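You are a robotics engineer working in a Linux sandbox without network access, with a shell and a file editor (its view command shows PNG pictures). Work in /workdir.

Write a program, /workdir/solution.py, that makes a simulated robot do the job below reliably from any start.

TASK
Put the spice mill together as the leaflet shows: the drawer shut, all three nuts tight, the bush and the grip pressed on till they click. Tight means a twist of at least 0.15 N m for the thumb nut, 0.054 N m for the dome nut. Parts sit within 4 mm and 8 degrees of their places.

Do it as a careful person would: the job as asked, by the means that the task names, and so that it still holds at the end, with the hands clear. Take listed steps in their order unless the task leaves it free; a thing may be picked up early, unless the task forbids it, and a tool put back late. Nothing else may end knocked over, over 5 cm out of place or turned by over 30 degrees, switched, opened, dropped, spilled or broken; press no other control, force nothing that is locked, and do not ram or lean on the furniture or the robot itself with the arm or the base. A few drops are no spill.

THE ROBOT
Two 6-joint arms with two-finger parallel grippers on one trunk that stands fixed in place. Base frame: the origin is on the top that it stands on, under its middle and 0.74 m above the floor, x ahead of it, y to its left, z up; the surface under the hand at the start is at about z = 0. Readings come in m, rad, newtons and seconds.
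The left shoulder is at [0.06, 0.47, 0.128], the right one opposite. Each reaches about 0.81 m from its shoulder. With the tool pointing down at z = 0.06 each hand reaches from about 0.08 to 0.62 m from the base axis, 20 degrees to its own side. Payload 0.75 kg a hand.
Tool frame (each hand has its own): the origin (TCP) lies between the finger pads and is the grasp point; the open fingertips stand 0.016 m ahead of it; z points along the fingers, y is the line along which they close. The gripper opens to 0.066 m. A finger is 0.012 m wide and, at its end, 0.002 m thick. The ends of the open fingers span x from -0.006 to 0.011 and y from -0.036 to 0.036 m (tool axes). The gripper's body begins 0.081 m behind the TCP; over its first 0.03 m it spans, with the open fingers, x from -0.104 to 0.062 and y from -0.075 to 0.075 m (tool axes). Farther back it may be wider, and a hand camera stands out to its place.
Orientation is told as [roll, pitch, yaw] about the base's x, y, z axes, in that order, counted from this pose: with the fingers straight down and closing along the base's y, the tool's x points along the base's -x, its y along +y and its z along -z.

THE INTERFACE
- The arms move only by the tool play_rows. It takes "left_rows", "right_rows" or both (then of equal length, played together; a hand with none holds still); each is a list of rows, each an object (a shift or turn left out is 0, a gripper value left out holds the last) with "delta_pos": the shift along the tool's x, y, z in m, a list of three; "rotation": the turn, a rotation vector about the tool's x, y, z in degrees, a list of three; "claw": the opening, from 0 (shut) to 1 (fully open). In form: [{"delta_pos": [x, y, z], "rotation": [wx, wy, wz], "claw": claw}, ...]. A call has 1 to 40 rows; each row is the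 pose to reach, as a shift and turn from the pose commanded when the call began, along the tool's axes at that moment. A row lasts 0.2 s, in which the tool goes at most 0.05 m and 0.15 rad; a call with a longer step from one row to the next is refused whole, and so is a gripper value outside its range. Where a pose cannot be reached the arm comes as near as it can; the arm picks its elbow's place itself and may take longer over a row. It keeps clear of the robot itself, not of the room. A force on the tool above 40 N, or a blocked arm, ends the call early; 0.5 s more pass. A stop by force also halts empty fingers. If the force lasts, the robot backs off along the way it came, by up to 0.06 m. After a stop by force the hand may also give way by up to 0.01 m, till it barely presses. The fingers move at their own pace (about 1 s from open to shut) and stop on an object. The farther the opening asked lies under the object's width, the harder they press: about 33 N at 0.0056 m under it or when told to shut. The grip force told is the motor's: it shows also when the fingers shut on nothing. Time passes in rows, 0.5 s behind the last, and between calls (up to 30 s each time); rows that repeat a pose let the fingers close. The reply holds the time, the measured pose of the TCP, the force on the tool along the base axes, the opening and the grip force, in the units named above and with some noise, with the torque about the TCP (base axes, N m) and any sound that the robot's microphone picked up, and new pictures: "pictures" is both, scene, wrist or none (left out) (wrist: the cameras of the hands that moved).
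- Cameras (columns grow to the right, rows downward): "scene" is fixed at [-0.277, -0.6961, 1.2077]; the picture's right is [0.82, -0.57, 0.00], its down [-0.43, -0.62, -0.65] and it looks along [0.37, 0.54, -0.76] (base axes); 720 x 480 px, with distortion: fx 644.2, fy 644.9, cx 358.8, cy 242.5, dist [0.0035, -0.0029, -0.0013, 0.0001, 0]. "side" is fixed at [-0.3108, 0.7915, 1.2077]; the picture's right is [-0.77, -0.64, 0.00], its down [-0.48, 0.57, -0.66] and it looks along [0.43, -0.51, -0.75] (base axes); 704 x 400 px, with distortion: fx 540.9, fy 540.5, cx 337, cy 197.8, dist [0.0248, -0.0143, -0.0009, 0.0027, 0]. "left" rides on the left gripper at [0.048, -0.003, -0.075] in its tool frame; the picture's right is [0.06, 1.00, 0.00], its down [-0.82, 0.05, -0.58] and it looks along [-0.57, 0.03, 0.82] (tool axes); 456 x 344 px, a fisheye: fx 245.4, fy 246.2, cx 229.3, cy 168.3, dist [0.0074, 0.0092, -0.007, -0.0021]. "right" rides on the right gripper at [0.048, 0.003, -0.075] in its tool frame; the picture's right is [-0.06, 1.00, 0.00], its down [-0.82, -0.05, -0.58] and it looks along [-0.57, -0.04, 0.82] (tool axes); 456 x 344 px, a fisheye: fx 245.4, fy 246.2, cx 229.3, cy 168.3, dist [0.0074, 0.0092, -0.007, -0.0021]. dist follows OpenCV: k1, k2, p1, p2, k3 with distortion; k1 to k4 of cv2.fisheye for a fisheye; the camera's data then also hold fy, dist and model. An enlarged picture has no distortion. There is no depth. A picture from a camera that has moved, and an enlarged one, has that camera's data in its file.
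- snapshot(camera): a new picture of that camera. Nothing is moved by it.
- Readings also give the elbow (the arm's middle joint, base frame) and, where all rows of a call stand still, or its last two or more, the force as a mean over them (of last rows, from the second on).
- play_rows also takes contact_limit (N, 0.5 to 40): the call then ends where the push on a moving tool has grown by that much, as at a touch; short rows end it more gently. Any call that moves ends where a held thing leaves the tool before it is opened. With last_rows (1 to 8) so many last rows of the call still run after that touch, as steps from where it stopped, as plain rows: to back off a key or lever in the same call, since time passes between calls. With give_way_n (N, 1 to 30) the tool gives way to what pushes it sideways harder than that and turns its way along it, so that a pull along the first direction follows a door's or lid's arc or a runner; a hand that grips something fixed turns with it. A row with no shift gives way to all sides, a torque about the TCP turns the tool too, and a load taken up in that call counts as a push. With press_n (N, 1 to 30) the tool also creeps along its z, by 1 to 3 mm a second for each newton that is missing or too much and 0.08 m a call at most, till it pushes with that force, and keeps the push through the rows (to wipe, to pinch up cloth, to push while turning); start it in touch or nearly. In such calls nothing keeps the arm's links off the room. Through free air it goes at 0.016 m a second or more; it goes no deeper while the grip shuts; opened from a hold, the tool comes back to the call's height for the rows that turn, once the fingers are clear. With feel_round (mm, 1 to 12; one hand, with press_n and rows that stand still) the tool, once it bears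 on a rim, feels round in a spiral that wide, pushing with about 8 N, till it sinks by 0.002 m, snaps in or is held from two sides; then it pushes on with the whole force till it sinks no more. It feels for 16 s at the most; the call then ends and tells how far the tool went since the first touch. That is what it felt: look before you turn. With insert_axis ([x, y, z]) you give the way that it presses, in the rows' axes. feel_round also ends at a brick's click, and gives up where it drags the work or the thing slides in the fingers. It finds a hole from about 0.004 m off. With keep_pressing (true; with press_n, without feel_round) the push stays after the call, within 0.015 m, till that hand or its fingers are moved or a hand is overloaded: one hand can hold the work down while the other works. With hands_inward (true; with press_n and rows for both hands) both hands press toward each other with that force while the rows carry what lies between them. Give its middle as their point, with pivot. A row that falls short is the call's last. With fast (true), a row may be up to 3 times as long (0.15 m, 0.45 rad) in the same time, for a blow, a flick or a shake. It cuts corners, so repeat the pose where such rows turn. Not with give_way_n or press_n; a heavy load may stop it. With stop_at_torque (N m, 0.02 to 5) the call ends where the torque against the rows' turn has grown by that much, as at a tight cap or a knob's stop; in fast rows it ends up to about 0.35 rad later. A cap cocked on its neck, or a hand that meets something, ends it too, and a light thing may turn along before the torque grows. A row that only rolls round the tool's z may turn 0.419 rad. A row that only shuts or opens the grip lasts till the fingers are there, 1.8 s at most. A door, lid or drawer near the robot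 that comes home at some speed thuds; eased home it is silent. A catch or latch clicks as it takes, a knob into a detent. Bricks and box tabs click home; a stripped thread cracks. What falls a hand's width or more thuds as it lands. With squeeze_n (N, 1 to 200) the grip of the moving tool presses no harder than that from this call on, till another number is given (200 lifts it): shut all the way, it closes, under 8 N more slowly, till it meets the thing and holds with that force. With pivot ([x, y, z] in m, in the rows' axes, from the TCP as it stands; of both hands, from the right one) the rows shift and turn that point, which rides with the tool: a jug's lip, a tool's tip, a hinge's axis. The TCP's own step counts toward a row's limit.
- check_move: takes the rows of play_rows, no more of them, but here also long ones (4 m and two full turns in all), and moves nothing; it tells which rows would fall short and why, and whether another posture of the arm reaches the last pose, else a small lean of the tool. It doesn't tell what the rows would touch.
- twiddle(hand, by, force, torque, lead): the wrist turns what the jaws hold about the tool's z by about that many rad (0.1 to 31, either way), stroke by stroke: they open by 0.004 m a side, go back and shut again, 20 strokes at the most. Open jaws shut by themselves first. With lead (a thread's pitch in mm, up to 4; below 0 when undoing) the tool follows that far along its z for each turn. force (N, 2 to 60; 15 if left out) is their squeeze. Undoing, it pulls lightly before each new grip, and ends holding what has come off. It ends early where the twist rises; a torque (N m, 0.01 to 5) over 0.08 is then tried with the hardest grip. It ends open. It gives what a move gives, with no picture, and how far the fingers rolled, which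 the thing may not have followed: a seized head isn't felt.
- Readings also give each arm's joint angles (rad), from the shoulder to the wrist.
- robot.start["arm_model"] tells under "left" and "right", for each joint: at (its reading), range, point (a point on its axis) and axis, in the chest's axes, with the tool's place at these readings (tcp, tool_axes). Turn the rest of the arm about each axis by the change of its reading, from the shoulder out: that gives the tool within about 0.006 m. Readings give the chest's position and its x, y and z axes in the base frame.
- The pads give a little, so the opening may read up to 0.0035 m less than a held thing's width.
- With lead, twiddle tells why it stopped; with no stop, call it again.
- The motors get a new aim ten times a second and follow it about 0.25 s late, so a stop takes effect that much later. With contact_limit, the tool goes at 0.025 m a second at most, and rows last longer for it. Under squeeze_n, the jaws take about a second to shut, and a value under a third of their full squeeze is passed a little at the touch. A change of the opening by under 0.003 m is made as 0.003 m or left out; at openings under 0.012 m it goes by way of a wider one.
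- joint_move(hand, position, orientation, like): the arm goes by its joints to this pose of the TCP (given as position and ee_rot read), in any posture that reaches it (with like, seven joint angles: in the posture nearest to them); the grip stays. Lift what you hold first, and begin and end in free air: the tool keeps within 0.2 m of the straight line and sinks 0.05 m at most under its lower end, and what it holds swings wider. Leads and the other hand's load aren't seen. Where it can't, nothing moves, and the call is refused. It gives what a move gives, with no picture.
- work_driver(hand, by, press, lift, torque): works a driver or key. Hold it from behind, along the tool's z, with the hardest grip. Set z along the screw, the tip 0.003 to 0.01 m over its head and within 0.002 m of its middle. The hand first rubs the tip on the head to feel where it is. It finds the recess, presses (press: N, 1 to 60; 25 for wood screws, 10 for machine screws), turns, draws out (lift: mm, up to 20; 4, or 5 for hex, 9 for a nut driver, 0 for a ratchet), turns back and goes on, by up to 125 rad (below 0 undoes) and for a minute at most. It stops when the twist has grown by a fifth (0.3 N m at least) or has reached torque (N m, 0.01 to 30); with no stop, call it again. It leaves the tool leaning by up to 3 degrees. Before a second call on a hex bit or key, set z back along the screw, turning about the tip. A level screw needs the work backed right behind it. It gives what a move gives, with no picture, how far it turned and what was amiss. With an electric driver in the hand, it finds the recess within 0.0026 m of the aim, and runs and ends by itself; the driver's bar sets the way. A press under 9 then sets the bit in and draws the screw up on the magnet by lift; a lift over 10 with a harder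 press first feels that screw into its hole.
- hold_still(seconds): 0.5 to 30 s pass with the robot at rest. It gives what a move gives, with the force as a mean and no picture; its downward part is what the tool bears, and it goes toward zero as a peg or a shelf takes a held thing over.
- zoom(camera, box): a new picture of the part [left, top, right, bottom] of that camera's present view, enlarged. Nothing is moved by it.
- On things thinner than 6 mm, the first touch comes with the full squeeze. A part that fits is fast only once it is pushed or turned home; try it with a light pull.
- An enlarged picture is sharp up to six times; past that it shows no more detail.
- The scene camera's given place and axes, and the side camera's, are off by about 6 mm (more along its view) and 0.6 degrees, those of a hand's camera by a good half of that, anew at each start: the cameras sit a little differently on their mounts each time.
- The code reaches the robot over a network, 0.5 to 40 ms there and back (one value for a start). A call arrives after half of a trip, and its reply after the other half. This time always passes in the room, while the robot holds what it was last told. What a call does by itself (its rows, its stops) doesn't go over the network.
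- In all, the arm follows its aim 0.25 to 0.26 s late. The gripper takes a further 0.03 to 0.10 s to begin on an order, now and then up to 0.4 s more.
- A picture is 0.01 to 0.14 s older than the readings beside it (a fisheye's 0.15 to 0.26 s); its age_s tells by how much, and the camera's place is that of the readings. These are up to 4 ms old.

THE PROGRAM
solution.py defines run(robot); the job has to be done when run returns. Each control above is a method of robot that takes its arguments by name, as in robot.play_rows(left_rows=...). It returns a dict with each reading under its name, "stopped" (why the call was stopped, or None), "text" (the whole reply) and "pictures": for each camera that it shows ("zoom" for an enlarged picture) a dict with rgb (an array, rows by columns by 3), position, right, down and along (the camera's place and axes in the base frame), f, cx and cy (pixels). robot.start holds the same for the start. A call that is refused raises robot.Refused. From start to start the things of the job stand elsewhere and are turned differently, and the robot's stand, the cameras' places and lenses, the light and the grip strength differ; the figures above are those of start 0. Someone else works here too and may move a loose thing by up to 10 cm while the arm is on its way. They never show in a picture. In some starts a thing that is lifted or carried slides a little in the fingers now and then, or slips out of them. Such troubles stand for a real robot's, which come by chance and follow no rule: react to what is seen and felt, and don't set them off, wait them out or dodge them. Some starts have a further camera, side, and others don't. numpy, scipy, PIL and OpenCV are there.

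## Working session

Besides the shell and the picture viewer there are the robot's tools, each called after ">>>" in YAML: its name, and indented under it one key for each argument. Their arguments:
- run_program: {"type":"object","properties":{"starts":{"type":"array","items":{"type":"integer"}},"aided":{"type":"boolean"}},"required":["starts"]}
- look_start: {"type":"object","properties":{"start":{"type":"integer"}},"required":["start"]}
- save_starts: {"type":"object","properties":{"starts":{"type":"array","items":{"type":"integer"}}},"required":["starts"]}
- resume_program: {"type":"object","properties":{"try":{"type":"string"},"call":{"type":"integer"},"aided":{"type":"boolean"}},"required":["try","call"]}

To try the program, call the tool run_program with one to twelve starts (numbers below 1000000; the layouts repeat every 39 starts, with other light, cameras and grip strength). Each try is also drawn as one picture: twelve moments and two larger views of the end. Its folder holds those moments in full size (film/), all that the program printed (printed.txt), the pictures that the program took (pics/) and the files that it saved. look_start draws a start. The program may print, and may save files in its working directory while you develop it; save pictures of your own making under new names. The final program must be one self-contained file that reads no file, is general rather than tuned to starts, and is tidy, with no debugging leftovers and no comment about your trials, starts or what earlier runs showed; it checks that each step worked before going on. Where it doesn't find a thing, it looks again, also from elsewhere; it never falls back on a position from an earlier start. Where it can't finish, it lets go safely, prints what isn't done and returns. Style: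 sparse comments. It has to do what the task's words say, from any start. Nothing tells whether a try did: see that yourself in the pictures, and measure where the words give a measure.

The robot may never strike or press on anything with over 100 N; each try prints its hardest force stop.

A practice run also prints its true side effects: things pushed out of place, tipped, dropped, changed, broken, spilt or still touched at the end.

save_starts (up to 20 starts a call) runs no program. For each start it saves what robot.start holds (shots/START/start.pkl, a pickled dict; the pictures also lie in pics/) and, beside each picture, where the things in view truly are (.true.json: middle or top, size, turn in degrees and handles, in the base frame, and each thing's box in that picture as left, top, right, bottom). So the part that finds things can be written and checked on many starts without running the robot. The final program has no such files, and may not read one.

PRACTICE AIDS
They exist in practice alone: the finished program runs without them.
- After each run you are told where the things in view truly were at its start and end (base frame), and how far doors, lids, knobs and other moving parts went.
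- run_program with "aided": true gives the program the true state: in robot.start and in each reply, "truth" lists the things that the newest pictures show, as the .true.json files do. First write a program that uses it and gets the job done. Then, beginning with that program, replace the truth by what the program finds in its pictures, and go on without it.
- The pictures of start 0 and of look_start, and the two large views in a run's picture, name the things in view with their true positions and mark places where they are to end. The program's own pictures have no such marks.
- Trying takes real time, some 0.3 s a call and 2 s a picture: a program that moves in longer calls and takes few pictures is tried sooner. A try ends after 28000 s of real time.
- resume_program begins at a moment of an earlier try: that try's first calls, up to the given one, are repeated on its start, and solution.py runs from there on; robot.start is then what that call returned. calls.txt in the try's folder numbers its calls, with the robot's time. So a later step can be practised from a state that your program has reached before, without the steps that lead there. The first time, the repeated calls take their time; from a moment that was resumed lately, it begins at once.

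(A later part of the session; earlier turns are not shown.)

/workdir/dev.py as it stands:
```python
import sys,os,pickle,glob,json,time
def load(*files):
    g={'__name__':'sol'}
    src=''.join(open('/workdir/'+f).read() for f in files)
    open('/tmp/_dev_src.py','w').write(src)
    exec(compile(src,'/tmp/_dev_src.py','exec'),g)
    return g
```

```bash
cd /workdir; cat src/steps.py; cat exp/dev.py
```

```text
# ---------------------------------------------------------------- the job

STROKE = 2.5
AXIS = PAD * EZ
SWEEP = [Block(45, None, (185, 280)), Block(122, None, (275, 350)), Block(60, None, (350, 450))]
SHUT = shift(-0.05, 0, 0.012)
PIN = (0.0803, 0, 0.008)
AWAY = -math.pi / 2


def upright(z, y=0.0):
    return [shift(0, y * MM, z * MM) @ t for t in turns(24)]


def lifted(T, mm):
    return shift(z=mm * MM) @ T


def at(T, p):
    return pose(T[:3, :3], p)


class Job(Hands):
    def fitted(self, kind):
        return next(p for p in self.parts if p.kind is kind and p.fitted)

    @property
    def tip(self):
        return apply(self.fitted(SPINDLE).T, (0, 0, LENGTH))

    def bring(self, kind, seat):
        self.find()
        if not self.loose(kind):
            raise Trouble('the %s was not found' % kind.name)
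        part = min(self.loose(kind), key=lambda p: norm(p.middle - 5 * seat.poses[0][:3, 3]))
        for _ in range(12):
            thing, way, final = self.plan(part, seat)
            self.take(way.arm, thing, way.grasp, way.start)
            if final:
                self.hover(way.arm, seat, way.goal)
                return way.arm, way.goal
            self.lay(way.arm, way.goal)
        raise Trouble('no way to take the %s to its place' % kind.name)

    def leave(self, arm, goal, height=0.06):
        part = arm.held
        part.fitted = True
        self.release(arm, height)
        part.T = goal

    def over_spindle(self, arm, goal, play, depth, mm):
        self.sight_spindle(arm, self.fitted(SPINDLE), play)
        self.enter(arm, at(goal, self.tip), depth, mm, 2.0)

    def drawer(self):
        """Slides the drawer more than half in, its nose dipping to the floor of the slot."""
        arm, goal = self.bring(DRAWER, Seat([shift(-0.033) @ SHUT], 61, -EX))
        for y, z, dip in ((0, 1.3, 1.2), (0, 1.3, 2.5), (2, 1.3, 1.5), (-2, 1.3, 1.5), (0, 3, 1.5)):
            lane = shift(0, y * MM, z * MM) @ goal @ pose(ry(dip * DEG))
            outside = shift(-0.061, 0, 0.002) @ lane
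            self.poise(arm, outside, 0.7, 0.7, (0.086, 0, 0))
            self.feed(arm, shift(-0.061) @ lane, EZ, 0, 2)
            if self.feed(arm, lane, -EX, push=6) < 0.004:
                return self.leave(arm, at(goal, [self.place(arm.held)[0, 3], *goal[1:3, 3]]))
            arm.go(arm.line(outside @ arm.grasp), speed=0.4, rest=2)
            self.check_hold(arm)
        arm.go(arm.line(shift(-0.005, 0, 0.02) @ arm.T), speed=0.4)
        raise Trouble('the drawer does not go in')

    def shut_drawer(self):
        drawer = self.fitted(DRAWER)
        blocks = self.obstacles([drawer])
        ways = [(self.cost(arm, [T @ grasp.T for S in (drawer.T, SHUT) for T in (S, lifted(S, 55))], 0.032, blocks) + grasp.cost, arm, grasp)
                for arm in self.arms for grasp in DRAWER.grasps]
        cost, arm, grasp = min(ways, key=first)
        if cost == math.inf:
            raise Trouble('no way to shut the drawer')
        self.park(self.other(arm))
        self.travel(arm, arm.solve(lifted(drawer.T, 55) @ grasp.T), claw=OPEN)
        drawer.T = shift(self.sight_drawer(arm)) @ SHUT
        if not self.pinch(arm, drawer, grasp):
            raise Trouble('the fingers missed the knob')
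        self.feed(arm, SHUT, -EX, -0.004, 12 + 6 * min(self.failures, 3), 0.012)
        self.leave(arm, shift(self.place(drawer)[0, 3] - SHUT[0, 3]) @ SHUT, 0.07)
        arm.claw(OPEN)
        drawer.T = shift(self.sight_drawer(arm)) @ SHUT
        if drawer.T[0, 3] < SHUT[0, 3] - 0.002:
            raise Trouble('the drawer is not shut')

    def sight_drawer(self, arm):
        """How far the drawer is from shut."""
        drawer = self.fitted(DRAWER)
        view, others = arm.zoom(apply(drawer.T, [(-0.028, -0.03, 0), (0, 0.03, 0.04)]), 0.01), self.bodies(arm, HEART, drawer)
        front, C = [DRAWER.shape[0], DRAWER.shape[3]], inv(arm.camera)
        T, _, score = max((fit(view, front, C @ shift(x * MM) @ drawer.T, others, (3, 1, 0.5), (0.5, 0.5, 1), np.eye(3)) for x in (-6, -3, 0, 3)),
                          key=lambda f: f[2])
        say('  drawer', score, six(offset(drawer.T, arm.camera @ T)), ((arm.camera @ T)[0, 3] - SHUT[0, 3]) * 1000)
        return (arm.camera @ T)[0, 3] - SHUT[0, 3]

    def spindle(self):
        arm, goal = self.bring(SPINDLE, Seat(upright(56), 40))
        goal = self.sight_frame(arm, HEART) @ goal
        arm.go(arm.line(lifted(goal, 45) @ arm.grasp), speed=0.5)
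        self.enter(arm, lifted(goal, 17), 8)
        self.home(arm, goal, 5, 6)
        self.leave(arm, goal)

    def ring(self):
        arm, goal = self.bring(RING, Seat(upright(88), 105))
        goal = self.sight_frame(arm, HEART) @ goal
        self.over_spindle(arm, goal, 20, 12, 2)
        self.enter(arm, lifted(goal, 6.5), 4)
        self.home(arm, goal, 2)
        self.leave(arm, goal, 0.12)

    def hopper(self):
        arm, goal = self.bring(HOPPER, Seat(upright(94.5), 99))
        goal = self.sight_frame(arm, HEART) @ goal
        self.over_spindle(arm, goal, 20, 12, 3)
        self.enter(arm, lifted(goal, 12.3), 6)
        self.home(arm, goal, 2, 4)
        self.leave(arm, goal)

    def bridge(self):
        arm, goal = self.bring(BRIDGE, Seat([shift(z=0.1323) @ pose(rz(a * DEG)) for a in (90, -90)], 61))
        goal = self.sight_frame(arm, (0, 0, 0.12)) @ goal
        self.over_spindle(arm, goal, 20, 12, 1)
        self.enter(arm, lifted(goal, 19.1), 7, 0.4, np.array([1, 1, 0.4]))
        self.home(arm, goal, 2)
        self.fitted(SPINDLE).T = shift(z=0.056)
        self.leave(arm, goal, 0.075)

    def start_nut(self, arm, goal, height):
        """Sets the held nut on its thread with the wrist wound back, and gives it a first turn."""
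        for k, aside in enumerate(SEARCH):
            if k:
                arm.send([arm.aim], squeeze_n=200, rest=2)
                arm.nudge(0.015 * EZ, speed=0.4)
                self.check_hold(arm)
            yaw = bearing(self.place(arm.held)[:3, 0])
            for share in np.linspace(1, 0, 9):
                T = pose(rz(yaw + (arm.wound + STROKE) * share), goal[:3, 3] + aside)
                q = arm.solve(lifted(T, height + 12) @ arm.grasp)
                if q is not None and q[2] > BEND + 0.25 and SIGN[arm.side] * q[5] < arm.wound + 0.5:
                    break
            if q is None or not arm.go([q], speed=0.8) or not self.poise(arm, lifted(T, height + 3), 0.4, 0.7):
                break
            self.feed(arm, T, EZ, 0, 3, 0.004)
            arm.roll(STROKE - arm.wound, squeeze_n=10, stop_at_torque=0.1)
            say('  caught', self.depth(arm, goal, EZ) * 1000)
            if self.depth(arm, goal, EZ) < (height - 1.2) * MM:
                arm.relax()
                arm.held.T, arm.held.fitted = goal, True
                self.nut, arm.held, arm.carrying = (arm, arm.held), None, None
                return
        arm.send([arm.aim], squeeze_n=200, rest=2)
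        raise Trouble('the %s does not catch its thread' % arm.held.kind.name)

    def over_nut(self, arm, nut, height):
        """The tool's pose with the fingertips so high (mm) over the nut's seat, as upright as the arm's reach allows."""
        tips = apply(nut.T, (0, 0, height * MM))
        for lean in range(20):
            T = pose(attitude(arm.heading(tips), lean * DEG), tips) @ shift(*-AXIS)
            q = arm.solve(T)
            if q is not None and q[2] > BEND + 0.32:
                return T
        raise Trouble('the %s is out of reach' % nut.kind.name)

    def screw(self, floor, squeeze, twist):
        """Runs the newest nut down and tightens it, the fingertips staying so high (mm) over its seat."""
        arm, nut = self.nut
        wide, total = nut.kind.width + 0.008, 0.0
        for k in range(16):
            T = self.over_nut(arm, nut, floor + max(0, 4 - 0.8 * k))
            if norm(arm.error(T, AXIS)[0]) > 0.02:
                self.travel(arm, arm.solve(self.over_nut(arm, nut, 40)), claw=wide)
                arm.go(arm.line(T), speed=0.4)
            arm.roll(-STROKE - arm.wound, claw=wide)
            T = T @ pose(rz(arm.wound))
            if norm(arm.error(T, AXIS)[0]) > 0.0016:
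                arm.settle(T, AXIS, 0.8, 1.5, 0.008 * EZ)
            going = arm.roll(STROKE - arm.wound, 2.8 if k < 4 else 1.4, claw=0, squeeze_n=10, stop_at_torque=0.08)
            total += arm.wound + STROKE
            if arm.opening < nut.kind.width / 2:
                self.nut = None
                self.lose(nut, HEART)
                raise Trouble('the %s has come off' % nut.kind.name)
            if not going:
                arm.roll(-arm.wound, claw=wide)
                arm.settle(T @ pose(rz(arm.wound + STROKE)), AXIS, 1.2, 2, 0.008 * EZ)
                if not arm.roll(1.0, 0.35, claw=0, squeeze_n=squeeze, stop_at_torque=twist) and 'torque' in arm.stopped:
                    say('  tight after', total / 2 / math.pi, arm.stopped)
                    return
        raise Trouble('the %s does not get tight' % nut.kind.name)

    def let_go(self):
        arm, nut = self.nut
        arm.relax()
        arm.claw(nut.kind.width + 0.008)
        self.rise(arm, 0.06)
        self.nut = None

    def thumb_nut(self):
        if not self.nut:
            y = min(POSTS, key=lambda y: sum(p.T[1, 3] * y > 0 for p in self.parts if p.kind is THUMB_NUT and p.fitted))
            arm, goal = self.bring(THUMB_NUT, Seat(upright(140.4, y), 12))
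            self.start_nut(arm, self.sight_frame(arm, goal[:3, 3]) @ goal, 11)
        self.screw(4.6, 30, 0.25)
        self.let_go()

    def bush(self):
        arm, goal = self.bring(BUSH, Seat(upright(135), 59))
        goal = self.sight_frame(arm, (0, 0, 0.12)) @ goal
        self.over_spindle(arm, goal, 8, 26, 0.4)
        self.enter(arm, lifted(goal, 7.2), 4)
        self.home(arm, goal, 0.5)
        self.fitted(SPINDLE).T = shift(z=0.056)
        self.leave(arm, goal)

    def press_bush(self):
        self.press(self.fitted(BUSH), 0.016, 1)

    def on_spindle(self, arm, goal):
        """Centres the goal on the spindle as the camera sees it, and notes how the square is turned."""
        spindle = self.fitted(SPINDLE)
        spindle.T = shift(z=0.056)
        view = self.sight_spindle(arm, spindle, 3)
        self.square = self.square + flats(view, inv(arm.camera) @ shift(*apply(spindle.T, (0, 0, 0.127))))
        return at(goal, [*self.tip[:2], goal[2, 3]])

    def washer(self, kind, z):
        arm, goal = self.bring(kind, Seat(upright(z), 194 - z))
        goal = self.on_spindle(arm, goal)
        self.enter(arm, lifted(goal, 193 - z), 16, 0.4, 2.0)
        self.home(arm, goal, 0)
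        self.leave(arm, goal)

    def spacer(self):
        self.washer(SPACER, 151)

    def collar(self):
        self.washer(COLLAR, 162)

    def crank(self):
        arm, goal = self.bring(CRANK, Seat([pose(rz(self.square.argmax() * DEG), (0, 0, 0.171)) @ t for t in turns(4)], 23))
        goal = self.on_spindle(arm, goal)
        goal = goal @ pose(rz(wrap(self.square.argmax() * DEG - bearing(goal[:3, 0]), math.pi / 2)))
        self.enter(arm, lifted(goal, 22), 15, 0.4, 1.0, 10)
        self.home(arm, goal, 0)
        self.leave(arm, at(pose(rz(bearing(self.place(arm.held)[:3, 0]))), goal[:3, 3]))

    def bar_crank(self, helper):
        """Puts the helper's shut fingers in the crank's way; tells the bearing at which the crank comes to rest."""
        crank, blocks, stops = bearing(self.fitted(CRANK).T[:3, 0]), self.blocks(helper) + SWEEP, []
        for swing, skew, lean in itertools.product(range(-75, 76, 15), (0, -25, 25), (60, 70, 80)):
            a = helper.heading(HEART) + math.pi + swing * DEG
            if abs(wrap(a - crank)) > 30 * DEG:
                T = pinch(rz(a) @ [80, 0, 0] + [0, 0, 172], attitude(a + math.pi + skew * DEG, lean * DEG), 10)
                stops.append((self.cost(helper, [T, T @ shift(z=-0.04)], 0, blocks) + abs(skew) / 25, a, T))
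        cost, a, T = min(stops, key=first)
        if cost == math.inf:
            raise Trouble('no way to hold the crank')
        self.travel(helper, helper.solve(T @ shift(z=-0.04)), claw=0)
        helper.go(helper.line(T), speed=0.5)
        helper.settle(T, PAD, 2, 3)
        return a + 10 * DEG

    def wind(self, arm, angle):
        """Turns the spindle clockwise by the dome nut."""
        while angle > 2 * DEG:
            arm.roll(-STROKE - arm.wound, claw=DOME_NUT.width + 0.008)
            start = arm.wound
            arm.roll(min(angle, 2 * STROKE), 1.0, claw=0, squeeze_n=10, rest=1)
            angle -= arm.wound - start

    def sight_crank(self, arm):
        """Finds where the crank points, first near where it did and then all round."""
        crank = self.fitted(CRANK)
        for span in (12, 180, 12):
            near = span < 180
            view = arm.zoom(apply(crank.T, crank.kind.points), 0.01) if near else arm.zoom([crank.T[:3, 3]], 0.1)
            C, others, ahead = inv(arm.camera), self.bodies(arm, HEART, crank), bearing(crank.T[:3, 0])
            guesses = [pose(rz(ahead + a * DEG) @ ry(2 * DEG), (0, 0, 0.171)) for a in range(-span, span + 1, 3)]
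            guesses.sort(key=lambda T: -coarse(view, CRANK.shape, C @ T, others, 10 if near else 6)[1])
            T, _, score = max((fit(view, CRANK.shape, C @ T, others, (1.5, 1.5, 1), (1, 2, 5), T[:3, :3], 4) for T in guesses[:3]),
                              key=lambda f: f[2])
            say('  pin', score, six(offset(crank.T, arm.camera @ T)), math.degrees(bearing((arm.camera @ T)[:3, 0])))
            if score > 0.15:
                crank.T = arm.camera @ T
                if near:
                    return
        raise Trouble('the crank is not to be seen')

    def dome_nut(self):
        if self.nut:
            arm = self.nut[0]
            self.travel(arm, arm.solve(self.over_nut(*self.nut, 60)), claw=OPEN)
            self.sight_crank(arm)
        else:
            arm, goal = self.bring(DOME_NUT, Seat(upright(183), 10))
            goal = self.on_spindle(arm, goal)
        helper, crank = self.other(arm), self.fitted(CRANK)
        rest = self.bar_crank(helper)
        if not self.nut:
            self.start_nut(arm, goal, 10)
        self.screw(2, 12, 0.1)
        crank.T = at(pose(rz(rest)), crank.T[:3, 3])
        helper.go(helper.line(helper.T @ shift(z=-0.04)), speed=0.5)
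        self.park(helper)
        self.wind(arm, (rest - AWAY) % (2 * math.pi))
        crank.T = at(pose(rz(AWAY)), crank.T[:3, 3])
        self.let_go()

    def grip(self):
        crank = self.fitted(CRANK)
        arm, goal = self.bring(GRIP, Seat([shift(*apply(crank.T, PIN)) @ t for t in turns(24)], 17))
        self.sight_crank(arm)
        if norm(apply(crank.T, PIN) - goal[:3, 3]) > 0.03:
            raise Trouble('the crank has turned')
        goal = at(goal, apply(crank.T, PIN))
        self.enter(arm, lifted(goal, 16), 8, 0.4, 1.5)
        self.home(arm, lifted(goal, 1), 0)
        self.leave(arm, self.place(arm.held))

    def press_grip(self):
        self.press(self.fitted(GRIP), 0, 5)

    def press_collar(self):
        """Pressing the grip can lever the bush out of its click; the collar passes a push on to it."""
        if self.heard('snap') - self.heard('pop') < 2:
            self.press(self.fitted(COLLAR), 0.032, 1)

    def aim_crank(self):
        """Sets the crank as the leaflet shows it, by shutting the fingers gently round the grip where that should be."""
        grip, crank = self.fitted(GRIP), self.fitted(CRANK)
        for _ in range(24):
            now = bearing(grip.T[:3, 3])
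            a = now + np.clip(wrap(AWAY - now), -10 * DEG, 10 * DEG)
            goal, blocks = pose(rz(a - now)) @ grip.T, self.obstacles([grip])
            tools = [pinch(goal[:3, 3] / MM + 24 * EZ, attitude(a + math.pi + swing * DEG, lean * DEG), 5)
                     for swing in (0, -20, 20, 180) for lean in range(0, 41, 5)]
            cost, arm, T = min(((self.cost(arm, [T, lifted(T, 45)], OPEN, blocks) + 3 * T[2, 2], arm, T) for arm in self.arms for T in tools), key=first)
            if cost == math.inf:
                raise Trouble('no way to turn the crank')
            self.park(self.other(arm))
            self.travel(arm, arm.solve(lifted(T, 45)), claw=OPEN)
            self.sight_fitted(arm, grip, 10)
            crank.T = pose(rz(bearing(grip.T[:3, 3]) - bearing(crank.T[:3, 0]))) @ crank.T
            say('  aim', math.degrees(bearing(grip.T[:3, 3])))
            if abs(wrap(AWAY - bearing(grip.T[:3, 3]))) < 1.5 * DEG:
                return
            if abs(wrap(a - bearing(grip.T[:3, 3]))) < 11 * DEG:
                arm.go(arm.line(T), speed=0.5)
                arm.settle(T, PAD, 1, 2)
                arm.claw(0, squeeze_n=5)
                arm.claw(OPEN)
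                self.rise(arm, 0.05)
                grip.T = goal
        raise Trouble('the crank does not stay as the leaflet shows it')

    STEPS = ['settle_in', 'survey', 'drawer', 'shut_drawer', 'spindle', 'ring', 'hopper', 'bridge', 'thumb_nut', 'thumb_nut',
             'bush', 'press_bush', 'spacer', 'collar', 'crank', 'dome_nut', 'grip', 'press_grip', 'press_collar', 'aim_crank']

    def attempt(self, step):
        for self.failures in range(8):
            try:
                return step()
            except Exception as trouble:
                say('TROUBLE', trouble if isinstance(trouble, Trouble) else traceback.format_exc()[-900:])
                reason = trouble
            if self.tried is not None:
                self.shunned, self.tried = self.shunned + [self.tried], None
            self.free_hands()
        raise Trouble(reason)


@hook(Finder, 'identify')
def _(old, self, arm, P, least):
    p = old(self, arm, P, least)
    say('  blob', P.mean(0)[:2] * 1000, *([p.kind.name, p.middle * 1000] if p else []))
    return p
@hook(Finder, 'look')
def _(old, self, arm, least):
    old(self, arm, least); say('  look', arm.side, [k.name[:3] for k in self.missing()])
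@hook(Hands, 'check_hold')
def _(old, self, arm, *a, **k):
    G0 = arm.grasp
    s = old(self, arm, *a, **k)
    say('  hold', s, 'open', arm.opening * 1000, six(offset(inv(G0), inv(arm.grasp))))
    return s
@hook(Hands, 'plan')
def _(old, self, part, *a, **k):
    t = time.process_time(); p = old(self, part, *a, **k)
    w = p[1]; say('  plan', p[0].kind.name, '%.1fs' % (time.process_time() - t), w.arm.side, 'final' if p[2] else 'relay', w.cost, w.start[:2, 3] * 1000, w.goal[:2, 3] * 1000, 'lean', [round(math.degrees(math.acos(min(1, -(T @ w.grasp.T)[2, 2])))) for T in (w.start, w.goal)])
    return p
@hook(Hands, 'feed')
def _(old, self, arm, goal, *a, **k):
    n = ROBOT[0].n; d = old(self, arm, goal, *a, **k)
    say('  feed', ROBOT[0].n - n, 'left', d * 1000, six(offset(goal, self.place(arm.held))), 'F', arm.force)
    return d
@hook(Hands, 'enter')
def _(old, self, arm, mouth, *a, **k):
    say('  enter', mouth[:3, 3] * 1000)
    return old(self, arm, mouth, *a, **k)
@hook(Scene, 'sight_frame')
def _(old, self, arm, p):
    T = old(self, arm, p); say('  frame', list(FITS.values())[-1][4], (apply(T, p) - p) * 1000, six(offset(np.eye(4), T))[3:]); return T
@hook(Scene, 'sight_spindle')
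def _(old, self, arm, *a):
    s = old(self, arm, *a); say('  tip', list(FITS.values())[-1][4], self.tip * 1000, self.square.argmax(), [t['yaw'] % 90 for t in ROBOT[0].truth if t['name'] == 'grinding spindle']); return s
@hook(Hands, 'release')
def _(old, self, arm, *a, **k):
    part = arm.held; old(self, arm, *a, **k)
    v = arm.zoom([part.middle], 0.07)
    FITS[(v.pic['n'], 0)] = (v.pic, part.kind.shape, inv(arm.camera) @ part.T, self.bodies(arm, part.middle, part), 0, None, None)
    true_of(self, v.pic, part.kind, part.middle); say('       mine', part.middle * 1000)
@hook(Arm, 'roll')
def _(old, self, *a, **k):
    ok = old(self, *a, **k)
    if 'squeeze_n' in k: say('  roll', ok, self.wound, 'M', self.torque[2], 'F', self.force, 'tip', apply(self.T, PAD * [0, 0, 1]) * 1000, self.opening * 1000)
    return ok
@hook(Job, 'let_go')
def _(old, self):
    arm, nut = self.nut; old(self); peek(self, arm, nut.T, nut.kind)
@hook(Hands, 'press')
def _(old, self, part, *a):
    ok = old(self, part, *a); peek(self, min(self.arms, key=lambda a: norm(a.T[:2, 3])), part.T, part.kind); return ok
@hook(Arm, 'take')
def _(old, self, reply):
    old(self, reply)
    if getattr(self, 'carrying', None) and reply[self.side + '_gripper_force'] < 8: say('  SLACK', reply[self.side + '_gripper_force'], self.opening * 1000, self.T[:3, 3] * 1000)
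def true_of(self, pic, kind, near):
    for t in pic['truth'] or []:
        if TRUE_NAMES.get(t['name'], [0])[0] is kind and norm(apply(inv(self.W), t['centre']) - near) < 0.08:
            say('  TRUE', t['name'], apply(inv(self.W), t['centre']) * 1000, t['yaw'], t['tilt'], t['foot_top_z'], {k: v for k, v in t.items() if k not in ('name', 'centre', 'yaw', 'tilt', 'foot_top_z', 'size', 'box')} or '')
def peek(self, arm, goal, kind):
    v = arm.zoom([goal[:3, 3]])
    FITS[(v.pic['n'], 0)] = (v.pic, kind.shape, inv(arm.camera) @ goal, [arm.hand()], 0, None, None)
    true_of(self, v.pic, kind, goal[:3, 3])
@hook(Scene, 'settle_in')
def _(old, job):
    old(job)
    m = inv(job.origin)[:3, 3]; job.W = shift(round((m[0] - 0.035) / 0.05) * 0.05 + 0.035, round(m[1] / 0.05) * 0.05)
    say('mill', job.W[:2, 3], six(offset(job.W, inv(job.origin))), [max(a.misfits) for a in job.arms])
@hook(Finder, 'survey')
def _(old, job):
    old(job)
    for p in true_parts(ROBOT[0].start.get('truth') or [], job.W):
        d = min([norm(p.middle - q.middle) for q in job.parts if q.kind is p.kind] or [1])
        if d > 0.006: say('MISPLACED', p.kind.name, d)
def run(robot):
    ROBOT[0] = robot = Proxy(robot)
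    try:
        job, begin = (restore(RESUME[0]), int(RESUME[1])) if RESUME else (Job(robot), 0)
        for i, name in list(enumerate(Job.STEPS))[begin:]:
            if i: checkpoint(job, '%d' % i, name)
            job.attempt(getattr(job, name))
            if name == LAST: break
        for arm in job.arms: job.park(arm)
        checkpoint(job, 'end', 'DONE')
    except Exception:
        say('FAILED', traceback.format_exc()[-700:])
    dump()
```

```bash
cd /workdir; cat exp/log.py exp/truth.py exp/mills.py; cat cr.py ov.py ck.py; ls runs | tail -15
```

```text
import pickle, time, sys, types, traceback, base64, zlib, io
LOG, FITS, NOTE = [], {}, ['']
class Proxy:
    def __init__(self, robot, n=0):
        self.r, self.n, self.start, self.Refused, self.truth, self.t = robot, n, robot.start, robot.Refused, None, robot.start['t']
    def __getattr__(self, name):
        def call(**k):
            out = getattr(self.r, name)(**k)
            self.n += 1
            self.t = out.get('t', self.t)
            if out.get('truth'): self.truth = out['truth']
            for p in (out.get('pictures') or {}).values():
                p['n'], p['truth'] = self.n, out.get('truth')
            if out.get('stopped'): say('STOP', name, out['stopped'])
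            for line in out['text'].split('\n'):
                if 'sound' in line or 'heard' in line: say('   ', line)
            LOG.append(dict(tag='call', n=self.n, name=name, text=out['text'], args={a: b for a, b in k.items() if 'rows' not in a}))
            return out
        return call
ROBOT = [None]
def say(*a):
    with np.printoptions(precision=2, suppress=True, linewidth=200):
        line = '%d ' % ROBOT[0].n + ' '.join(('%.2f' % x if isinstance(x, float) else str(x)) for x in a)
    with open('trace.txt', 'a') as f: f.write(line + '\n')
def six(d): return np.r_[d[:3] / MM, d[3:] / DEG]
def hook(cls, name):
    def deco(f):
        old = getattr(cls, name)
        setattr(cls, name, lambda *a, **k: f(old, *a, **k))
    return deco
@hook(Arm, 'send')
def _(old, self, aims, *a, **k):
    before = self.read.copy()
    ok = old(self, aims, *a, **k)
    LOG.append(dict(tag='move', n=ROBOT[0].n, side=self.side, before=before, read=self.read.copy(), sent=self.sent.copy(), t=ROBOT[0].t, f=self.force, tq=self.torque, opening=self.opening,
                    stopped=self.stopped, zero=self.zero.copy(), T=self.T, held=self.held and (self.held.kind.name, self.T @ inv(self.grasp))))
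    return ok
@hook(Arm, 'settle')
def _(old, self, T, point=PAD, *a, **k):
    n, e0 = ROBOT[0].n, self.error(T, point)[0] / MM
    ok = old(self, T, point, *a, **k)
    say('  settle', ok, ROBOT[0].n - n, e0, '->', six(np.r_[self.error(T, point)]))
    return ok
@hook(Arm, 'calibrate')
def _(old, self, nominal):
    self.misfits = old(self, nominal)
    return self.misfits
@hook(View, '__init__')
def _(old, self, pic):
    old(self, pic); self.pic = pic
_refine = refine
def refine(view, shape, T, prior, others=(), *a, **k):
    out = _refine(view, shape, T, prior, others, *a, **k)
    key = (view.pic['n'], id(shape) if not k.get('only') else 0)
    if key not in FITS or out[2] > FITS[key][4] :
        FITS[key] = (view.pic, shape, out[0], others, out[2], prior, T)
    return out
_mod = types.ModuleType('sol'); sys.modules['sol'] = _mod
def register():
    for k, v in list(globals().items()):
        if isinstance(v, type) and v.__module__ == globals().get('__name__'):
            v.__module__ = 'sol'; setattr(_mod, k, v)
def shared():
    return [ROBOT[0], *KINDS, *FRAME_BLOCKS, *FIXTURES]
class Pk(pickle.Pickler):
    def persistent_id(self, o):
        return next((i for i, s in enumerate(self.S) if o is s), None) if isinstance(o, (Proxy, Kind, Block)) else None
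class Up(pickle.Unpickler):
    def persistent_load(self, i): return shared()[i]
def checkpoint(job, name, title=''):
    register()
    for a in job.arms: a.wide.maps = {}; a.wide.smooth = a.wide.log = None
    f = io.BytesIO(); p = Pk(f); p.S = shared(); p.dump(job)
    pickle.dump((ROBOT[0].n, f.getvalue()), open('ck_%s.pkl' % name, 'wb'))
    say('==', name, title, 't', ROBOT[0].t)
def restore(path):
    register()
    n, blob = pickle.load(open(path, 'rb'))
    ROBOT[0].n = n
    return Up(io.BytesIO(blob)).load()
def dump():
    register()
    pickle.dump(LOG, open('log.pkl', 'wb'))
    pickle.dump(FITS, open('fits.pkl', 'wb'))
TRUE_NAMES = {'mill drawer': (DRAWER, -0.0288), 'grinding spindle': (SPINDLE, 0), 'grinding ring': (RING, 0), 'brass hopper': (HOPPER, 0), 'mill bridge': (BRIDGE, 0),
              'thumb nut': (THUMB_NUT, 0), 'nylon bush': (BUSH, 0), 'spacer': (SPACER, 0), 'notched collar': (COLLAR, 0), 'mill crank': (CRANK, -0.039),
              'dome nut': (DOME_NUT, 0), 'crank grip': (GRIP, 0), 'spindle block': (WOOD, 0)}


def true_mill(things):
    m = next(m for key, m in MILLS if any(norm(np.array(t['centre']) - key) < 0.003 for t in things if t['name'] == 'mill drawer'))
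    return shift(round((m[0] - 0.035) / 0.05) * 0.05 + 0.035, round(m[1] / 0.05) * 0.05)
def true_parts(things, W):
    out = []
    for t in things:
        if t['name'] in TRUE_NAMES:
            kind, dx = TRUE_NAMES[t['name']]
            yaw = t['yaw'] + {DRAWER: 90, SPINDLE: -90, GRIP: 180}.get(kind, 0)
            out.append(Part(kind, inv(W) @ pose(rz(yaw * DEG), [*t['centre'][:2], 0]) @ shift(dx) @ kind.rest))
    return out
def true_survey(job):
    things = ROBOT[0].start['truth']
    job.W = true_mill(things)
    job.parts = true_parts(things, job.W)
    job.fixed.append(Block((0, 200), (-260, 260), (0, 320), T=shift(0.2) @ pose(ry(33 * DEG))))
    for t in things:
        if t['name'] == 'leaflet': job.fixed[-1] = Block((0, 200), (-215, 215), (0, 305), T=inv(job.W) @ pose(rz((t['yaw'] + 90) * DEG), [*t['centre'][:2], 0]) @ shift(-0.1) @ pose(ry(30 * DEG)))
    say('mill err', six(offset(job.W, inv(job.origin))), [(a.zero / DEG, a.misfits) for a in job.arms])

MILLS = [([0.104, 0.1, 0.021], [0.327, -0.007, 0]), ([0.164, 0.17, 0.021], [0.344, -0.013, 0]), ([0.07, 0.189, 0.021], [0.275, 0.16, 0]), ([0.164, 0.177, 0.021], [0.34, -0.011, 0]), ([0.179, 0.233, 0.021], [0.332, -0.007, 0]), ([0.204, 0.21, 0.021], [0.308, 0.038, 0]), ([0.172, 0.019, 0.021], [0.33, 0.001, 0]), ([0.276, 0.06, 0.021], [0.355, -0.111, 0]), ([0.291, 0.334, 0.021], [0.334, 0.106, 0]), ([0.134, 0.067, 0.021], [0.331, 0.002, 0]), ([0.188, 0.028, 0.021], [0.333, 0.096, 0]), ([0.104, 0.245, 0.021], [0.335, 0.0, 0]), ([0.165, -0.127, 0.021], [0.343, -0.192, 0]), ([0.169, 0.111, 0.021], [0.324, 0.007, 0]), ([0.166, 0.2, 0.021], [0.3, 0.036, 0]), ([0.107, 0.14, 0.021], [0.34, -0.005, 0]), ([0.129, -0.019, 0.021], [0.325, 0.005, 0]), ([0.149, 0.052, 0.021], [0.297, 0.05, 0]), ([0.153, -0.035, 0.021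], [0.344, -0.113, 0]), ([0.117, 0.174, 0.021], [0.272, -0.04, 0]), ([0.305, 0.356, 0.021], [0.344, 0.15, 0]), ([0.226, 0.25, 0.021], [0.349, 0.099, 0]), ([0.121, 0.093, 0.021], [0.333, -0.091, 0]), ([0.241, 0.412, 0.021], [0.332, -0.101, 0]), ([0.178, 0.095, 0.021], [0.314, -0.094, 0]), ([0.246, 0.181, 0.021], [0.245, 0.0, 0]), ([0.18, 0.279, 0.021], [0.346, 0.105, 0]), ([0.097, -0.169, 0.021], [0.341, -0.201, 0]), ([0.214, 0.427, 0.021], [0.344, 0.104, 0]), ([0.116, -0.013, 0.021], [0.339, 0.003, 0]), ([0.32, 0.26, 0.021], [0.326, 0.106, 0]), ([0.163, -0.036, 0.021], [0.334, -0.101, 0]), ([0.2, 0.263, 0.021], [0.352, -0.012, 0]), ([0.196, -0.008, 0.021], [0.321, 0.109, 0]), ([0.298, 0.129, 0.021], [0.335, -0.088, 0]), ([0.216, 0.336, 0.021], [0.24, 0.156, 0]), ([0.233, 0.054, 0.021], [0.27, -0.154, 0]), ([0.142, 0.209, 0.021], [0.288, -0.066, 0]), ([0.319, 0.318, 0.021], [0.35, 0.087, 0])]
"""cr.py run:n,n  [half mm] : crops round the fitted thing, plain and with overlay"""
from ov import *
half=float(os.environ.get('H',22)); ims=[]; ims2=[]
for spec in sys.argv[1:]:
    r,ns=spec.split(':'); F=fits(r)
    for n in map(int,ns.split(',')):
        f=[f for k,f in F.items() if k[0]==n][-1]; v=View(f[0]); T=f[2]
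        P=v.outline(f[1],T,())[1]; c=(P.min(0)+P.max(0))/2 if os.environ.get('M') else v.pixels(T[None,:3,3])[0]
        sc=150/(half*v.f[0]/T[2,3]/1000)
        for out,items in ((ims,[]),(ims2,[f[1:4]])):
            out.append(cv2.getRectSubPix(draw(f[0],items,sc),(300,300),tuple((c+.5)*sc)))
        cv2.putText(ims[-1],'%d %.2f'%(n,f[4]),(4,16),0,0.5,(255,0,0),1)
mont(ims+ims2,'v/a.png',len(ims),1,False)
"""ov.py run n1 n2 ... : overlays of logged fits (no n: list)"""
from dev import *
import types
from mont import mont
g=load('src/geo.py','src/vis.py','src/arm.py','src/room.py','src/parts.py','src/scene.py','src/find.py','src/job.py','src/steps.py')
globals().update({k:v for k,v in g.items() if k!='__name__'})
m=types.ModuleType('sol'); m.__dict__.update(g); sys.modules['sol']=m
np.set_printoptions(linewidth=200,suppress=True,precision=2)
_vi=View.__init__
def _vinit(self,pic): _vi(self,pic); self.pic=pic
View.__init__=_vinit
def rundir(r): return sorted(glob.glob('/workdir/runs/'+r+'*'),key=len)[0] if not os.path.exists('/workdir/runs/'+r) else '/workdir/runs/'+r
def fits(r): return pickle.load(open(rundir(r)+'/fits.pkl','rb'))
def log(r): return pickle.load(open(rundir(r)+'/log.pkl','rb'))
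def draw(pic,items,scale=1,gamma=0.8):
    v=View(pic); im=cv2.resize((255*(v.rgb/255.)**gamma).astype(np.uint8),None,fx=scale,fy=scale,interpolation=cv2.INTER_CUBIC)
    for shape,T,o in items:
        try: P,px,n,ol,idx=v.outline(shape,T,o,7)
        except Exception: continue
        for p,k in zip(px,ol): cv2.circle(im,(int(((p[0]+.5)*scale-.5)*16),int(((p[1]+.5)*scale-.5)*16)),12,(255,0,255) if k else (0,255,255),-1,cv2.LINE_AA,4)
    return im
def show(spec,scale=1):
    r,ns=spec.split(':'); F=fits(r); out=[]
    for n in map(int,ns.split(',')):
        fs=[f for k,f in F.items() if k[0]==n]
        im=draw(fs[0][0],[f[1:4] for f in fs],scale); cv2.putText(im,'%s:%d %s'%(r[-7:],n,' '.join('%.2f'%f[4] for f in fs)),(4,16),0,0.5,(255,0,0),1); out.append(im)
    return out
if __name__=='__main__':
    if ':' not in sys.argv[1]: print([(k[0],round(float(f[4]),2)) for k,f in fits(sys.argv[1]).items()])
    else:
        sc=float(os.environ.get('S',0.8)); ims=[i for s in sys.argv[1:] for i in show(s,sc)]
        mont(ims,'v/a.png',int(os.environ.get('C',4)),1,False)
"""from ck import * ; job = get('018_start2','left_nut')"""
from dev import *
import types, io
g=load('src/geo.py','src/vis.py','src/arm.py','src/room.py','src/parts.py','src/scene.py','src/find.py','src/job.py','src/steps.py')
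globals().update({k:v for k,v in g.items() if k!='__name__'})
m=types.ModuleType('sol'); m.__dict__.update(g); sys.modules['sol']=m
np.set_printoptions(linewidth=200,suppress=True,precision=2)
class Up(pickle.Unpickler):
    def persistent_load(self,i): return [None,*KINDS,*FRAME_BLOCKS,*FIXTURES][i]
def get(run,name):
    n,blob=pickle.load(open('/workdir/runs/%s/ck_%s.pkl'%(run,name),'rb'))
    return Up(io.BytesIO(blob)).load()
029_start35
029_start8
030_start25
031_start39
031_start41
031_start42
031_start44
031_start45
031_start46
031_start51
031_start58
031_start59
031_start64
031_start66
031_start75
```

```bash
cd /workdir; export OMP_NUM_THREADS=1; grep -h "sight" runs/031_*/trace.txt | awk '{print}' | sort -k3,3 | awk '{n=$3; if ($4 !~ /^[0-9]/) {n=$3" "$4; s=$5} else s=$4; a[n]=a[n]" "s} END {for (k in a) print k":"a[k]}'; H=45 python3 cr.py 031_start44:325 031_start64:171,319 031_start51:427 031_start59:838
```

```text
spindle: 0.21 0.31 0.41 0.23 0.35 0.27 0.38 0.26 0.37 0.38 0.34 0.32 0.45 0.44 0.36 0.27 0.29 0.35 0.31 0.32
spacer: 0.36 0.41 0.36 0.01 0.40 0.01 0.42 0.39 0.31 0.40 0.40
dome nut: 0.12 0.34 0.33 0.30 0.24 0.24 0.32
hopper: 0.24 0.35 0.23 0.39 0.32 0.37 0.40 0.31 0.32 0.31 0.02
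ring: 0.19 0.07 0.10 0.08 0.08 0.25 0.07 0.08 0.27 0.23 0.10 0.25 0.20 0.26 0.01 0.14 0.05 0.20 0.07 0.15 0.24 0.06 0.07 0.14 0.07 0.24 0.07 0.17 0.07 0.07 0.21 0.09 0.22 0.05 0.24 0.24 0.22 0.23
bush: 0.44 0.41 0.39 0.45 0.36 0.35 0.30
thumb nut: 0.44 0.42 0.11 0.01 0.01 0.41 0.43 0.42 0.47 0.43 0.45 0.45 0.39 0.43 0.44 0.36 0.42 0.43 0.43 0.42 0.45 0.39 0.39 0.46 0.43 0.42
drawer: 0.31 0.35 0.28 0.33 0.28 0.39 0.32 0.33 0.39 0.31 0.28 0.28 0.28 0.05 0.39 0.40
crank: 0.46 0.40 0.40 0.33 0.32 0.36 0.35 0.04 0.08 0.05 0.00 0.04 0.07 0.04 0.04
bridge: 0.21 0.29 0.28 0.26 0.31 0.24 0.18 0.00 0.30 0.26 0.24
grip: 0.37 0.35 0.40 0.36 0.38 0.39 0.36 0.47 0.35 0.45 0.46 0.37 0.43 0.47
collar: 0.36 0.32 0.21 0.33 0.23 0.26 0.26 0.10
```

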